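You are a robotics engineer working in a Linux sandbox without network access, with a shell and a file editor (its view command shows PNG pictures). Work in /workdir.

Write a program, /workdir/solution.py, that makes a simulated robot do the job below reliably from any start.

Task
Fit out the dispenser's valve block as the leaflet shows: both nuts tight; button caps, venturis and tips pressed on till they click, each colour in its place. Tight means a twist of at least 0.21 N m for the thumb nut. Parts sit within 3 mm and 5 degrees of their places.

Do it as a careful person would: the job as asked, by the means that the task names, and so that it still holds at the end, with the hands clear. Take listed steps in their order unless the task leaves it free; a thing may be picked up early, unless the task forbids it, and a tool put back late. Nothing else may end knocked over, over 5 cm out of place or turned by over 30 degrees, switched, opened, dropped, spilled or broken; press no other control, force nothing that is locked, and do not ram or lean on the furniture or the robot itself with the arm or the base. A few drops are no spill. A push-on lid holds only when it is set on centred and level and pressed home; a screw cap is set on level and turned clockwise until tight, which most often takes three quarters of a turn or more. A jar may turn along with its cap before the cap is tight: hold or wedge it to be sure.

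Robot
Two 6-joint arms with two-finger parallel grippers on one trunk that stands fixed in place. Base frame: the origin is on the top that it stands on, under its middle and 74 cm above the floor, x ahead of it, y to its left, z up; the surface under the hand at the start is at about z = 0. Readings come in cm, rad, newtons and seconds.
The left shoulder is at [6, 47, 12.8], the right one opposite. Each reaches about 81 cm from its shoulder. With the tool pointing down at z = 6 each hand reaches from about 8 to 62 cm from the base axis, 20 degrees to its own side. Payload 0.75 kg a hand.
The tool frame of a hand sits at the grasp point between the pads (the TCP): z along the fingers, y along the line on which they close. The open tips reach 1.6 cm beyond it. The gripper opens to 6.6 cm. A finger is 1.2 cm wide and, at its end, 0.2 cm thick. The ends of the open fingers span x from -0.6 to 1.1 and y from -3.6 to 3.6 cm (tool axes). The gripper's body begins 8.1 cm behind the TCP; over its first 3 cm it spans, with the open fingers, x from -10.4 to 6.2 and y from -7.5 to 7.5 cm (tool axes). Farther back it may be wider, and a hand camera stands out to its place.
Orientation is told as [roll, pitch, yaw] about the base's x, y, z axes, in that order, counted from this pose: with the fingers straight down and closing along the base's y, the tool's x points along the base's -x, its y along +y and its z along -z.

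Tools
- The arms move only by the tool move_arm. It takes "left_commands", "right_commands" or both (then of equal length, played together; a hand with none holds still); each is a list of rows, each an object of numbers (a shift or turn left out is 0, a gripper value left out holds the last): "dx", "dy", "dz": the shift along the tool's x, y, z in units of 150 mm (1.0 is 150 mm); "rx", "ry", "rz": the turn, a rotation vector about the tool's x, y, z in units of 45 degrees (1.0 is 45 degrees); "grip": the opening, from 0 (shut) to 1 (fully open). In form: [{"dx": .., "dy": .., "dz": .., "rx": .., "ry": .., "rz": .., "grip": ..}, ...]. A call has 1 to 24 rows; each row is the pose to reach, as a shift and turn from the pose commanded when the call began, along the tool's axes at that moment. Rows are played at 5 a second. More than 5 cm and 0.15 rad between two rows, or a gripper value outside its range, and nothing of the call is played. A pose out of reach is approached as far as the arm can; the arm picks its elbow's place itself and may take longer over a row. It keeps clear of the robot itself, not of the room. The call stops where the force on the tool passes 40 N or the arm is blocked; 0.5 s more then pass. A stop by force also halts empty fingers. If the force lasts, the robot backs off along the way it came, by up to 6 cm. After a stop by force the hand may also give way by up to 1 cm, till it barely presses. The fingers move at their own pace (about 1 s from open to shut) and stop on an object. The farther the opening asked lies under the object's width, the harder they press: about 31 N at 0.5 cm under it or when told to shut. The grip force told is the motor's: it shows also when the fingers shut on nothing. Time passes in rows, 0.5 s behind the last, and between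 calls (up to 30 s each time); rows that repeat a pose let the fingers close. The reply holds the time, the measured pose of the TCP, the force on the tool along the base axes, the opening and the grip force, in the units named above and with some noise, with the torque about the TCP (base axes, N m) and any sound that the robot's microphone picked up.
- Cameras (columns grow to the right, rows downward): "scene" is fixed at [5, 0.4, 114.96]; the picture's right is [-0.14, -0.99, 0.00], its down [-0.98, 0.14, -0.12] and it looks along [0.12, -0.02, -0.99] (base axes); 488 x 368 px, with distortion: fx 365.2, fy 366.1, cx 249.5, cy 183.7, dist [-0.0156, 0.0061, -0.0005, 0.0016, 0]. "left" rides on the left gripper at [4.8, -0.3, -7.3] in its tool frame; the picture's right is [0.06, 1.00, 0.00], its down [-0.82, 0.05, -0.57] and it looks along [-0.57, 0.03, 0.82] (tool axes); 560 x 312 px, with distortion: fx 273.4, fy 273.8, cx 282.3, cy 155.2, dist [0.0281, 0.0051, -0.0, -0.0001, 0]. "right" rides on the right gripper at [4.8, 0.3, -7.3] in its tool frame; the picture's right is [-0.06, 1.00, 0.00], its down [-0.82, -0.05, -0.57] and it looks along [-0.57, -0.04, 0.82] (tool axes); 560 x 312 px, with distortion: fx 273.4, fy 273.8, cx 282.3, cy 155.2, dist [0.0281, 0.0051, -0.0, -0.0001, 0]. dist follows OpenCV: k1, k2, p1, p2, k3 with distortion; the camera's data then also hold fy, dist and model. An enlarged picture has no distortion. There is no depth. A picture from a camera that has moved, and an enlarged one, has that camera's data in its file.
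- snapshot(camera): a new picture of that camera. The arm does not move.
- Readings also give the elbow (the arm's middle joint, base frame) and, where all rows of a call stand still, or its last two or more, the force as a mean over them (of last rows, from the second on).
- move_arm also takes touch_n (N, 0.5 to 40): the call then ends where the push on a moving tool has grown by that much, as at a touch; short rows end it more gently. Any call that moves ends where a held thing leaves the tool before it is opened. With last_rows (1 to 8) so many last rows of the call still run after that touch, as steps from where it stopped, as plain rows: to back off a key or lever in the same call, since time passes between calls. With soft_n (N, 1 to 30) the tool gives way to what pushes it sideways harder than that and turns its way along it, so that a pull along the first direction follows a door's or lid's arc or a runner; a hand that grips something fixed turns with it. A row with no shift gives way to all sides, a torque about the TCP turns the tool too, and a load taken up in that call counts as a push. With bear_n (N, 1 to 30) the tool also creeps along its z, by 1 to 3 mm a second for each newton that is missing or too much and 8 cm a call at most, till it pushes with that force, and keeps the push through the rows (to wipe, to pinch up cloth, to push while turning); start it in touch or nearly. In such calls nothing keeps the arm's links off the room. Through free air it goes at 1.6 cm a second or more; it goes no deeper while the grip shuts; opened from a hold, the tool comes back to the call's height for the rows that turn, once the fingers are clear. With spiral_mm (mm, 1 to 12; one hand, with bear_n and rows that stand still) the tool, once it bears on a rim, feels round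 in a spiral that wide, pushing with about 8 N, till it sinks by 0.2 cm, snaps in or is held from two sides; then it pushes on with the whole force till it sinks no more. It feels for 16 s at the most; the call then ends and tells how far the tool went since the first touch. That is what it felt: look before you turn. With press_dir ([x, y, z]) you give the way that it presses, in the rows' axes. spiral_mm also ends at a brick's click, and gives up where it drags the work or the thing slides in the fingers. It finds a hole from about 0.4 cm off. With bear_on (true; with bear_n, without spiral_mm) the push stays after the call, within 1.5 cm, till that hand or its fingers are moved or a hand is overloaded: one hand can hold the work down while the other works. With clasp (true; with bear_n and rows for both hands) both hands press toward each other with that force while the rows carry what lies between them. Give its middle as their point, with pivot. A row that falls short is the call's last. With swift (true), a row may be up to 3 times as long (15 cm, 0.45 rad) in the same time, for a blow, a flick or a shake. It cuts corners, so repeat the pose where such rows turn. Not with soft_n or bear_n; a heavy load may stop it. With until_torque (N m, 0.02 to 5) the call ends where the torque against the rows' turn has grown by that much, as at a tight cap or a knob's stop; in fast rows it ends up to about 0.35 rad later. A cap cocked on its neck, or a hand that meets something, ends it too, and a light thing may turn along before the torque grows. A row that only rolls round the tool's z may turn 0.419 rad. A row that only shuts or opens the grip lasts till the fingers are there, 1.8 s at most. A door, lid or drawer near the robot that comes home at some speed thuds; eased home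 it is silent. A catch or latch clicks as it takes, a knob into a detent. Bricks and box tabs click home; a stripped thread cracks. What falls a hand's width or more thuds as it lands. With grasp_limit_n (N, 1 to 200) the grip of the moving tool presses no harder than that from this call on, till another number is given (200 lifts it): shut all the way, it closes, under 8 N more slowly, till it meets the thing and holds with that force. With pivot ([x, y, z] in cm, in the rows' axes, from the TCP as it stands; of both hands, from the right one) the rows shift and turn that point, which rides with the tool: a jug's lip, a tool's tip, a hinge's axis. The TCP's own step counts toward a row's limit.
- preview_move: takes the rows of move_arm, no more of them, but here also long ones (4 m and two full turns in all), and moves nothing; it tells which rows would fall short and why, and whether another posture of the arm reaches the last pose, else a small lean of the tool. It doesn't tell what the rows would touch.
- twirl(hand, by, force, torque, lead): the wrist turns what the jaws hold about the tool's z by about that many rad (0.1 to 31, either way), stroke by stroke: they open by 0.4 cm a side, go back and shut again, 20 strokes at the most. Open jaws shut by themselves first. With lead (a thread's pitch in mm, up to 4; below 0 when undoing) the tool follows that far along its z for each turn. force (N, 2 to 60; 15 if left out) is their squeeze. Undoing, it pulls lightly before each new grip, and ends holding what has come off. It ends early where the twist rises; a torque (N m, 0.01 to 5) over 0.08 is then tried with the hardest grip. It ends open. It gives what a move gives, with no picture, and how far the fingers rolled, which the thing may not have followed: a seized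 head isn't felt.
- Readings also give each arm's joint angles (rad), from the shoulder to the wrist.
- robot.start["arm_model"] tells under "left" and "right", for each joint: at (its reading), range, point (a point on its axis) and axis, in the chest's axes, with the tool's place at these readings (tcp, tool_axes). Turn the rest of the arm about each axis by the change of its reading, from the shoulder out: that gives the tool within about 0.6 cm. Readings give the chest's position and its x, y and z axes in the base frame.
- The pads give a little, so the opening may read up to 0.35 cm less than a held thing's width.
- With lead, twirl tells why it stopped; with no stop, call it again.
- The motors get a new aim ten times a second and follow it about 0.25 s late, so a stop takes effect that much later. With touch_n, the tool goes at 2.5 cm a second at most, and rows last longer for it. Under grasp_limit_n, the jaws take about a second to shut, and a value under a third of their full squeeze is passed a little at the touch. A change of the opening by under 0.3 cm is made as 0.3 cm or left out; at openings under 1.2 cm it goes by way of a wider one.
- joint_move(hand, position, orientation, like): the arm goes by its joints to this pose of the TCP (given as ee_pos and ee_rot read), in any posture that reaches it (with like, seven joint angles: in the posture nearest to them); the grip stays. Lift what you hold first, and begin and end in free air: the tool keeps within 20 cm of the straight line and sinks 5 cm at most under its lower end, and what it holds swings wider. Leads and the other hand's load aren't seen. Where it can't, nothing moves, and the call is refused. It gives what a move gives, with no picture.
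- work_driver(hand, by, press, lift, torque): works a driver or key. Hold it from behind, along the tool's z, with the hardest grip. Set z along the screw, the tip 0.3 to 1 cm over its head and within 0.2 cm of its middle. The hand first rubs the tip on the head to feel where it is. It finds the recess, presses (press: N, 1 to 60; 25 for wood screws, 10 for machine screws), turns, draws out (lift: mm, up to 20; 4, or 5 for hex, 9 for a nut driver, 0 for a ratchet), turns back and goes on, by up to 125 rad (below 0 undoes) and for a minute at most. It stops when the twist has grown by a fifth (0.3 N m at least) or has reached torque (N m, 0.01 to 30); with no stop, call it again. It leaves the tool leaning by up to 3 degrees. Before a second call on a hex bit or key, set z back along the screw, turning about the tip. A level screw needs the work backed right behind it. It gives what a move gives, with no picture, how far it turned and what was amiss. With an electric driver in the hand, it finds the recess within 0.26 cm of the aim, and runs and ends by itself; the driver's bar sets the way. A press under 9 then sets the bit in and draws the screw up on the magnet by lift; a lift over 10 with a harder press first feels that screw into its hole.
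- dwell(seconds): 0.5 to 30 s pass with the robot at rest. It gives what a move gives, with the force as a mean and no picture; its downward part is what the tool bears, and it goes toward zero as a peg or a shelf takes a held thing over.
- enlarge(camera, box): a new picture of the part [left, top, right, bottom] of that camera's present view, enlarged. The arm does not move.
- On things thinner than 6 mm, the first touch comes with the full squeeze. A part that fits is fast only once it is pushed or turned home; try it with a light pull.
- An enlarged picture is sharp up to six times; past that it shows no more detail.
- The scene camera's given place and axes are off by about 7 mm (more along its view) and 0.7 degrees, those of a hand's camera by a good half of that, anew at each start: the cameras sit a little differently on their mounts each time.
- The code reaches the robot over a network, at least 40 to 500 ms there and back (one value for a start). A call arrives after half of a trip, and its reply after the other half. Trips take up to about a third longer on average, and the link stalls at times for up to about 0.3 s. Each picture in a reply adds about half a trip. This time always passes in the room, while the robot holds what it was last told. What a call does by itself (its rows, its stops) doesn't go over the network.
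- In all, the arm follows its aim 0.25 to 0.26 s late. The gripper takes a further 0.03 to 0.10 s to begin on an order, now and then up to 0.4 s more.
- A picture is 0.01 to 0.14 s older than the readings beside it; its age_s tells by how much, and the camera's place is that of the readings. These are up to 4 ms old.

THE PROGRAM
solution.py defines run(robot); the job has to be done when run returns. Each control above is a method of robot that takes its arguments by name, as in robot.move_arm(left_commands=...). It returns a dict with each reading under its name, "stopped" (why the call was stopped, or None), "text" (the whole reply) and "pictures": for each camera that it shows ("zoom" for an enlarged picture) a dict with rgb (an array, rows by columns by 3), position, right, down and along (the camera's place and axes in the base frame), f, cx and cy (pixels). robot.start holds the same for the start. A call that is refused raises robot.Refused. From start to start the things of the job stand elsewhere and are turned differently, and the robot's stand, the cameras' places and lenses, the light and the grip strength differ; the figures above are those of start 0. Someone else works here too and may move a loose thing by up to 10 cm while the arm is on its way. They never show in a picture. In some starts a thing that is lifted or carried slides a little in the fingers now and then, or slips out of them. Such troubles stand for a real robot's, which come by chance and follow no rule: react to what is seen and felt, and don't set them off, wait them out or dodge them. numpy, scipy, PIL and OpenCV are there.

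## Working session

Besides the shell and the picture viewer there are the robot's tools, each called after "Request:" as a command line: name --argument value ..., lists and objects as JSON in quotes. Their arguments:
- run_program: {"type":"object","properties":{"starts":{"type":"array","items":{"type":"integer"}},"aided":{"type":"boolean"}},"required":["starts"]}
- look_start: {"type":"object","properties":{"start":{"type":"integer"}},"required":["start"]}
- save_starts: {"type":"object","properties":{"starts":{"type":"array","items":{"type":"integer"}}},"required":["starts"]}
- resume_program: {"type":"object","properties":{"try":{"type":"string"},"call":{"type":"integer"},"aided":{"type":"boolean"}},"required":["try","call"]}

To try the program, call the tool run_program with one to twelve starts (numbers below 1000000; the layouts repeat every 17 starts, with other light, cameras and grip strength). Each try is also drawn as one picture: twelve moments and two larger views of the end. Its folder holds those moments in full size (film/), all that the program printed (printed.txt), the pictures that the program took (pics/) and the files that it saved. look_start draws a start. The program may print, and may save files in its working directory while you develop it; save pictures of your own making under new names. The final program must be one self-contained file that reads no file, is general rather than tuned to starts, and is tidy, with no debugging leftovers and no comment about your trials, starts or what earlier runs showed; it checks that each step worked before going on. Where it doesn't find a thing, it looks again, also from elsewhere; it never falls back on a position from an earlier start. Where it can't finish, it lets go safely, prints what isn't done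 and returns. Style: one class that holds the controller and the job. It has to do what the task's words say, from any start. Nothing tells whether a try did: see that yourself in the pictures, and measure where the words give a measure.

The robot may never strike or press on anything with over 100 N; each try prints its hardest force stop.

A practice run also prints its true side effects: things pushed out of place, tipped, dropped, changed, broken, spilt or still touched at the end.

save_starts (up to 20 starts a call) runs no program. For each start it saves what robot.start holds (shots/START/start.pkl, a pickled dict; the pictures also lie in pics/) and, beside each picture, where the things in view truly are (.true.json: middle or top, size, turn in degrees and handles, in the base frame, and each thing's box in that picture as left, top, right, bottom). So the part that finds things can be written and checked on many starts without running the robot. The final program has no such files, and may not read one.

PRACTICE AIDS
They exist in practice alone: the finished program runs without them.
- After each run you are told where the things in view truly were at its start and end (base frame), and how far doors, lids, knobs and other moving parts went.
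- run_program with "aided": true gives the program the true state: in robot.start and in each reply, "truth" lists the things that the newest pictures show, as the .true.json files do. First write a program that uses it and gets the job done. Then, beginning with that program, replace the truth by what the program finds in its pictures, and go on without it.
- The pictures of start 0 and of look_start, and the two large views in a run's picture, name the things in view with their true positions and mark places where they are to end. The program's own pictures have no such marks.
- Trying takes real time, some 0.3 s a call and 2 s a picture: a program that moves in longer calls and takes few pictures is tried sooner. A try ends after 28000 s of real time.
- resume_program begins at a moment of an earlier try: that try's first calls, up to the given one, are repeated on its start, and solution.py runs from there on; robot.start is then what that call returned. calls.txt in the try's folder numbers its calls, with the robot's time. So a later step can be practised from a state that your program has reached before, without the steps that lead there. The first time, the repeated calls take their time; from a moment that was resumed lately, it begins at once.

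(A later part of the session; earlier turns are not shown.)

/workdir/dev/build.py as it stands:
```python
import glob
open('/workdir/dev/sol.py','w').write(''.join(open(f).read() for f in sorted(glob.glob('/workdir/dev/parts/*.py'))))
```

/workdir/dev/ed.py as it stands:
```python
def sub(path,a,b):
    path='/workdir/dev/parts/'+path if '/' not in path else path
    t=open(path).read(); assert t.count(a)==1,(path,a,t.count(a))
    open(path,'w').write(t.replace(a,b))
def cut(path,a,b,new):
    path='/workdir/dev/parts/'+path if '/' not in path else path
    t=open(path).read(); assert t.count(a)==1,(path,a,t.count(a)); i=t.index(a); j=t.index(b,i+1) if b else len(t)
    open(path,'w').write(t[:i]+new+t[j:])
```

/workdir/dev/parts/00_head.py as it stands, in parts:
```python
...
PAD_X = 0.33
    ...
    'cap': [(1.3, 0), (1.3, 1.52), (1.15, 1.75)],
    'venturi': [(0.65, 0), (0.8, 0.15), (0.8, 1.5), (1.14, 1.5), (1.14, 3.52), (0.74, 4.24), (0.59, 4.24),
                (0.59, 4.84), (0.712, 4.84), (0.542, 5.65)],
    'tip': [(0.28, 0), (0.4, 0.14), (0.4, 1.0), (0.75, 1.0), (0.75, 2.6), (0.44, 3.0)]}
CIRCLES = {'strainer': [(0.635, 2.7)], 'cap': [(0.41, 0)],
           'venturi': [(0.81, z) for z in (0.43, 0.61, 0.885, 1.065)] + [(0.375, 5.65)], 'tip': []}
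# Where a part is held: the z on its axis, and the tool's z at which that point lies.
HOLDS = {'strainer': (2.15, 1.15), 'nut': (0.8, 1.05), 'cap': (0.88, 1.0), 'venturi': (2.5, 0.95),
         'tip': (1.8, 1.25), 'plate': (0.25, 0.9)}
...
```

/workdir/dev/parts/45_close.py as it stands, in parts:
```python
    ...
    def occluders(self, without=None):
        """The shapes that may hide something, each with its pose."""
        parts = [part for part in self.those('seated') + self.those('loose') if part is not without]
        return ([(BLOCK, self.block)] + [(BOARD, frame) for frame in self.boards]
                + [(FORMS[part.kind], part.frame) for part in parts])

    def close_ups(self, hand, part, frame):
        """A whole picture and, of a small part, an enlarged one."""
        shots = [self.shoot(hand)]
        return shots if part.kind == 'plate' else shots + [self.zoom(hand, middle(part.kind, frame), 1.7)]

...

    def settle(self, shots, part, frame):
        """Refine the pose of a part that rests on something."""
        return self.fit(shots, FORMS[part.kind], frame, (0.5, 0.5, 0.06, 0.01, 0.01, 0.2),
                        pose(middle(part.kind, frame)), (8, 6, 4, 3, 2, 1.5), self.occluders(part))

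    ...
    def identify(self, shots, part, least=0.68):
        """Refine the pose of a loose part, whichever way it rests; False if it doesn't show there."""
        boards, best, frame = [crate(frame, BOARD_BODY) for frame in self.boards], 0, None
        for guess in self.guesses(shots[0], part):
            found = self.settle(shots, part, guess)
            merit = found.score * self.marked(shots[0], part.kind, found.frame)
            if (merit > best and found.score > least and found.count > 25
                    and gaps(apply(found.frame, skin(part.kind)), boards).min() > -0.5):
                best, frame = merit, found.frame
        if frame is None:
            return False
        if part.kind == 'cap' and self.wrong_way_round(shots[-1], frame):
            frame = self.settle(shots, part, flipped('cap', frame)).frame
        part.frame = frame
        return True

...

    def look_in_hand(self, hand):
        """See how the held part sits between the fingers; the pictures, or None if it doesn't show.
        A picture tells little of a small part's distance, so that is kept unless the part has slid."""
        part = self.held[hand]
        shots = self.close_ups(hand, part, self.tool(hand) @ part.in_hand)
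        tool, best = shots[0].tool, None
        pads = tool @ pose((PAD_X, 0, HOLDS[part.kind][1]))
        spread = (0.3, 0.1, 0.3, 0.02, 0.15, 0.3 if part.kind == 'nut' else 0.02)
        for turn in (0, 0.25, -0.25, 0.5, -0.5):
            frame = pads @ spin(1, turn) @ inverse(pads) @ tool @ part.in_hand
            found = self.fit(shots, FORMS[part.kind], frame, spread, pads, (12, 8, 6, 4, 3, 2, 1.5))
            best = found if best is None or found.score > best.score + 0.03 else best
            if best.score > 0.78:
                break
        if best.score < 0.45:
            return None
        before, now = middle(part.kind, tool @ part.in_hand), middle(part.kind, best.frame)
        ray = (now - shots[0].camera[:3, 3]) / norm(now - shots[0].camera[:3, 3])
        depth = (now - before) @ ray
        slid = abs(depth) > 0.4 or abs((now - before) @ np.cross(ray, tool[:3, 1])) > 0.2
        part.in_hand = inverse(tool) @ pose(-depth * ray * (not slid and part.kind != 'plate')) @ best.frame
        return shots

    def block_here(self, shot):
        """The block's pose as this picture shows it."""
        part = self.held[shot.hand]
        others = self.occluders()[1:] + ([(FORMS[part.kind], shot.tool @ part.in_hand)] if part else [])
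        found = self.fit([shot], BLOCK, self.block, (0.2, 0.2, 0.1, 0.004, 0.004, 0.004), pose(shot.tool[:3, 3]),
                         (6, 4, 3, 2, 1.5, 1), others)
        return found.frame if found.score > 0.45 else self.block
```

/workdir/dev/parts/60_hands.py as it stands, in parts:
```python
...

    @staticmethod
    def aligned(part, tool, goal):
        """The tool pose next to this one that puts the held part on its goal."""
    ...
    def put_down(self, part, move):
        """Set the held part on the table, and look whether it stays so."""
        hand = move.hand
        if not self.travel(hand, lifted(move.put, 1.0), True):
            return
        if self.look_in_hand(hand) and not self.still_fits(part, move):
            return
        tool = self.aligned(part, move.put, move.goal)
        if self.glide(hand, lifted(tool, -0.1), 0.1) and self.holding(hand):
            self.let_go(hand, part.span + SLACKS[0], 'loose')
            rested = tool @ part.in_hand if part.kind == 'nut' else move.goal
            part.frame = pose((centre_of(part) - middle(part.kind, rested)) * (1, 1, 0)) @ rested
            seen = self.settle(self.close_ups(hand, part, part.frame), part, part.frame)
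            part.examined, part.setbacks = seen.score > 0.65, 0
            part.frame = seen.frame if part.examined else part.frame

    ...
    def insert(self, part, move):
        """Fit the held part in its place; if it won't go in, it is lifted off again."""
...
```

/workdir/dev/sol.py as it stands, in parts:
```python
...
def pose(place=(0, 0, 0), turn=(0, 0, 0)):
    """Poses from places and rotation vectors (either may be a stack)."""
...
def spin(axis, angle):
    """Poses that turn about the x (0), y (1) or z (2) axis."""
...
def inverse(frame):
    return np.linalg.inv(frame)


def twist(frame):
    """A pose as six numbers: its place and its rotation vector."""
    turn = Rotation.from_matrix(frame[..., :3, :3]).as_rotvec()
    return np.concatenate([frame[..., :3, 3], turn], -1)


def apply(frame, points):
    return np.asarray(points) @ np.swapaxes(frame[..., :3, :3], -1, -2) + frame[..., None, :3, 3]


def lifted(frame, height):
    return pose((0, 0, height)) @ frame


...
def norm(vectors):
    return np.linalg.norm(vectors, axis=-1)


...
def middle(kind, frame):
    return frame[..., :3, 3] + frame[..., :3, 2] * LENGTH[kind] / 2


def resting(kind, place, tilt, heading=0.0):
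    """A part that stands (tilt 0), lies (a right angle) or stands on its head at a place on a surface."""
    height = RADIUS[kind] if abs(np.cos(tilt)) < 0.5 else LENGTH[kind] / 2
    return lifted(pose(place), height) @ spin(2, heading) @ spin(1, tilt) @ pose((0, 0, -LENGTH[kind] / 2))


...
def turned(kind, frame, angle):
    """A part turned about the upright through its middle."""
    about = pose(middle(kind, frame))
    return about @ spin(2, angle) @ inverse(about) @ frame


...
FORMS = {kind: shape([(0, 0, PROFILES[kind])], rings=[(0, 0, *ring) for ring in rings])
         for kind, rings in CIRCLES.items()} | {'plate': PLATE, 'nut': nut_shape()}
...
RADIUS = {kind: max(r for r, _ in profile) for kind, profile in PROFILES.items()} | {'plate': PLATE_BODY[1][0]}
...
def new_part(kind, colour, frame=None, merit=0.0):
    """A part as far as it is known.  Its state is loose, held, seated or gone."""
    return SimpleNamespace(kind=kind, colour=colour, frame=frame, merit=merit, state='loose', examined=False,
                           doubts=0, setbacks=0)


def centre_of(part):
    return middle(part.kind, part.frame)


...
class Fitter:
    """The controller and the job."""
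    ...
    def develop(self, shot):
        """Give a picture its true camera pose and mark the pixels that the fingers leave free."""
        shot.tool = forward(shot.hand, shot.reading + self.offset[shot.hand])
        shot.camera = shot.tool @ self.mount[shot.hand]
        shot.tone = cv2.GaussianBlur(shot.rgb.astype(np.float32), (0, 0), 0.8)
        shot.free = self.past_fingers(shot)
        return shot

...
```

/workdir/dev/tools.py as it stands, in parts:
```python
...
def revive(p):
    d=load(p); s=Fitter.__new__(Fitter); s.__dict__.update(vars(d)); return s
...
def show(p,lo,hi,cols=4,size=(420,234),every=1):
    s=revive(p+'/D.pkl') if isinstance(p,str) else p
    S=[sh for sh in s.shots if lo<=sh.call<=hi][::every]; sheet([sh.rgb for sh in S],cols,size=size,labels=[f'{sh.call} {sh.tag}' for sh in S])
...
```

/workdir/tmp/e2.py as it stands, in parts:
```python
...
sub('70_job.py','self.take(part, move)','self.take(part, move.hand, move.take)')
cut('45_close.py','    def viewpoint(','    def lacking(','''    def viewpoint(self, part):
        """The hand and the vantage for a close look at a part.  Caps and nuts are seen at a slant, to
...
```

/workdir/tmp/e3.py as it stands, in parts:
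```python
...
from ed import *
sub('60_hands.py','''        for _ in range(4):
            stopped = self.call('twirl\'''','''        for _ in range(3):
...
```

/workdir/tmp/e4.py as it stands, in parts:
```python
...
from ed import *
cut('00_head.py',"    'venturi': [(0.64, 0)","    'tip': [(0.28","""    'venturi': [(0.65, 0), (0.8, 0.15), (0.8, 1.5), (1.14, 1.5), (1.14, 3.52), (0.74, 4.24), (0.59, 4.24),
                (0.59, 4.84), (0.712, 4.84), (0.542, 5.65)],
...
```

```bash
cd /workdir && cat > tmp/e5.py <<'E'
import sys; sys.path.insert(0,'dev')
from ed import *
cut('00_head.py',"    'venturi': [(0.65, 0)","    'tip': [(0.28","""    'venturi': [(0.645, 0), (0.79, 0.15), (0.79, 1.5), (1.135, 1.5), (1.135, 3.5), (0.735, 4.2), (0.585, 4.2),
                (0.585, 4.8), (0.705, 4.8), (0.537, 5.6)],
""")
sub('00_head.py',"[(0.81, z) for z in (0.43, 0.61, 0.885, 1.065)] + [(0.375, 5.65)]","[(0.8, z) for z in (0.43, 0.61, 0.88, 1.06)] + [(0.372, 5.6)]")
cut('45_close.py','    def settle(self','    @staticmethod\n    def wrong_way','''    def settle(self, shots, part, frame, rises=(0, 0.3, -0.3)):
        """Refine the pose of a part that rests on something, whose height may be a little off."""
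        best = None
        for rise in rises:
            found = self.fit(shots, FORMS[part.kind], lifted(frame, rise), (0.5, 0.5, 0.08, 0.01, 0.01, 0.2),
                             pose(middle(part.kind, frame)), (8, 6, 4, 3, 2, 1.5), self.occluders(part))
            best = found if best is None or found.score > best.score + 0.05 else best
            if best.score > 0.82:
                break
        return best

''')
sub('45_close.py','found = self.settle(shots, part, guess)','found = self.settle(shots, part, guess, (0,))')
cut('45_close.py','    def look_in_hand(','    def block_here(','''    def look_in_hand(self, hand):
        """See how the held part sits between the fingers; the pictures, or None if it doesn't show.
        It is taken to sit much as before, unless it clearly fits better as having slid or turned."""
        part = self.held[hand]
        shots = self.close_ups(hand, part, self.tool(hand) @ part.in_hand)
        tool, eye, before = shots[0].tool, shots[0].camera[:3, 3], shots[0].tool @ part.in_hand
        pads = tool @ pose((PAD_X, 0, HOLDS[part.kind][1]))
        sight = pads @ spin(1, np.arctan2(*-apply(inverse(pads), [eye])[0, [0, 2]]))
        roll = 0.3 if part.kind == 'nut' else 0.02

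        def attempt(shift, turn, depth, play):
            frame = sight @ pose((shift, 0, 0), (0, turn, 0)) @ inverse(sight) @ before
            return self.fit(shots, FORMS[part.kind], frame, (0.3, 0.1, depth, 0.02, play, roll), sight,
                            (12, 8, 6, 4, 3, 2, 1.5))

        best = attempt(0, 0, 0.05, 0.02)
        bar = best.score + 0.05
        for shift, turn in ((0, 0), (0.45, 0), (-0.45, 0), (0, 0.25), (0, -0.25), (0, 0.5), (0, -0.5), (0, 1), (0, -1)):
            if best.score < 0.8:
                found = attempt(shift, turn, 0.3, 0.15)
                if found.score > bar + 0.25 * abs(turn) * (found.score < 0.8):
                    best, bar = found, found.score + 0.02
        if best.score < 0.5:
            return None
        across, _, depth = (middle(part.kind, best.frame) - middle(part.kind, before)) @ sight[:3, :3]
        slid = abs(depth) > 0.4 or abs(across) > 0.2 or part.kind == 'plate'
        ray = middle(part.kind, best.frame) - eye
        part.in_hand = inverse(tool) @ pose(-depth * ray / norm(ray) * (not slid)) @ best.frame
        return shots

''')
sub('60_hands.py',"part.frame = pose((centre_of(part) - middle(part.kind, rested)) * (1, 1, 0)) @ rested","part.frame = pose(centre_of(part) - middle(part.kind, rested)) @ rested")
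E
python tmp/e5.py; python dev/build.py; cat > tmp/h4.py <<'E'
import sys,re; sys.path.insert(0,'/workdir/dev')
from tools import *
def held_cases(run,kind):
    d=revive(run+'/D.pkl'); out=[]; S=d.shots; d.parts=[]
    for i,sh in enumerate(S):
        if sh.tag=='take '+kind and sh.f>400:
            g=[L for L in d.log if L['call']>sh.call and 'commands' not in L and L['name']=='move_arm'][0]; h=sh.hand
            if abs(g['reply'][h+'_width']-2*RADIUS[kind]+.12)>.2: continue
            d.reply=g['reply']; T=d.tool(h); pre=[d.develop(S[i-1]),d.develop(sh)]; p=new_part(kind,None)
            c=apply(T,[(PAD_X,0,HOLDS[kind][1])])[0]; F=[]; lv=1.8*(c[2]>2.3 and kind!='venturi' and kind!='strainer')
            for G in [resting(kind,(0,0,lv),t,a) for t in (0,np.pi) for a in (0,.26,.52)[:1+2*(kind=='nut')]]+[resting(kind,(0,0,lv),np.pi/2,np.arctan2(T[1,1],T[0,1])+k) for k in (np.pi/2,-np.pi/2)]:
                F.append(d.settle(pre,p,pose((c-apply(G,[(0,0,HOLDS[kind][0])])[0])*(1,1,0))@G))
            best=max(F,key=lambda f:f.score); j=i+1; L=[]
            while j+1<len(S) and S[j].tag=='carry '+kind and S[j].width<2*RADIUS[kind]+.1: L.append([d.develop(S[j]),d.develop(S[j+1])]); j+=2
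            out.append((L,inverse(T)@best.frame,best.score))
    return d,out
def look(d,kind,S,H):
    p=new_part(kind,None); p.in_hand=H; h=S[0].hand; d.held={h:p}; d.close_ups=lambda *a:S; d.tool=lambda h:S[0].tool; sc=[]
    def fit(*a,**k): f=Fitter.fit(d,*a,**k); sc.append(round(float(f.score),2)); return f
    d.fit=fit; ok=d.look_in_hand(h); del d.fit,d.tool
    return ok,p.in_hand,sc
if __name__=='__main__':
  for run in sys.argv[2:]:
    kind=sys.argv[1]; d,C=held_cases(run,kind)
    for L,H,sc in C:
        H0=H
        for S in L:
            ok,H,scs=look(d,kind,S,H)
            print(run[4:],S[1].call,round(sc,2),scs,(H-H0)[:3,3].round(2),round(twist(H@inverse(H0))[4]*57,1))
E
python tmp/h4.py venturi 026_start7 026_start8
```

```text
start7 490 0.94 [0.92] [-0.02  0.03  0.  ] 0.3
start7 511 0.91 [0.92] [ 0.03 -0.01  0.01] -0.1
start7 515 0.91 [0.91] [ 0.03 -0.    0.02] -0.0
start7 557 0.92 [0.9] [ 0.03 -0.01  0.01] 0.1
start7 561 0.92 [0.89] [ 0.03 -0.01  0.02] 0.2
start7 586 0.91 [0.95] [ 0.   -0.07  0.  ] -0.0
start7 603 0.89 [0.89] [-0.01  0.04 -0.01] 0.1
start7 618 0.92 [0.81] [0.01 0.04 0.  ] 0.0
start7 622 0.92 [0.77, 0.79, 0.52, 0.58, 0.51, 0.59, 0.48, 0.53, 0.44, 0.41] [0.01 0.04 0.  ] 0.1
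start7 627 0.92 [0.79, 0.79, 0.45, 0.53, 0.48, 0.6, 0.48, 0.41, 0.48, 0.5] [0.02 0.04 0.01] 0.1
start7 630 0.92 [0.8, 0.81, 0.59, 0.56, 0.52, 0.59, 0.48, 0.36, 0.47, 0.45] [0.01 0.04 0.01] 0.0
start7 633 0.92 [0.85] [0.   0.05 0.  ] -0.1
start7 636 0.92 [0.79, 0.81, 0.5, 0.49, 0.55, 0.53, 0.5, 0.41, 0.48, 0.41] [0.04 0.03 0.01] 0.3
start7 640 0.92 [0.81] [0.02 0.04 0.01] 0.1
start7 645 0.92 [0.83] [0.01 0.05 0.01] -0.0
start7 673 0.94 [0.94] [-0.01  0.11  0.  ] -0.1
start7 691 0.83 [0.92] [ 0.03 -0.02  0.02] 0.3
start7 708 0.86 [0.84] [ 0.01 -0.02  0.  ] 0.1
start7 712 0.86 [0.81] [ 0.   -0.01 -0.  ] 0.1
start8 903 0.91 [0.9] [-0.04  0.02 -0.  ] -0.4
start8 919 0.76 [0.85] [ 0.04 -0.01  0.01] 0.3
start8 923 0.76 [0.85] [ 0.05 -0.01  0.01] 0.4
start8 927 0.76 [0.87] [ 0.05 -0.    0.01] 0.4
start8 930 0.76 [0.85] [ 0.05 -0.01  0.01] 0.4
start8 933 0.76 [0.89] [ 0.06 -0.    0.01] 0.6
start8 948 0.92 [0.89] [0.02 0.01 0.01] -0.1
start8 951 0.92 [0.85] [0.02 0.01 0.01] -0.0
start8 954 0.92 [0.85] [0.02 0.01 0.01] -0.1
start8 984 0.93 [0.93] [-0.03 -0.07 -0.01] -0.1
start8 1002 0.92 [0.94] [-0.04  0.07  0.02] -0.7
start8 1024 0.91 [0.83] [-0.    0.02 -0.  ] 0.1
start8 1030 0.91 [0.81] [-0.    0.02 -0.  ] 0.1
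start8 1054 0.89 [0.92] [-0.02 -0.01 -0.01] -0.0
start8 1073 0.83 [0.87] [-0.01  0.08 -0.  ] -0.2
start8 1076 0.83 [0.9] [-0.01  0.08 -0.  ] -0.2
```

```bash
cd /workdir; ls; ls dev dev/parts; wc -l dev/parts/*; cat solution.py
```

```text
dev
pics
runs
shots
solution.py
start0
tmp
dev:
__pycache__
base.py
brief.py
build.py
dbg.py
ed.py
parts
sol.py
sol_v1.py
tools.py
vis0.py

dev/parts:
00_head.py
10_geom.py
20_motion.py
30_see.py
40_find.py
45_close.py
50_plan.py
60_hands.py
70_job.py
90_tail.py
   90 dev/parts/00_head.py
  375 dev/parts/10_geom.py
  280 dev/parts/20_motion.py
  268 dev/parts/30_see.py
  204 dev/parts/40_find.py
  178 dev/parts/45_close.py
  126 dev/parts/50_plan.py
  176 dev/parts/60_hands.py
   94 dev/parts/70_job.py
    3 dev/parts/90_tail.py
 1794 total
import sys
sys.path.insert(0,'/workdir/dev')
from dbg import *
def run(robot): full(robot)
```

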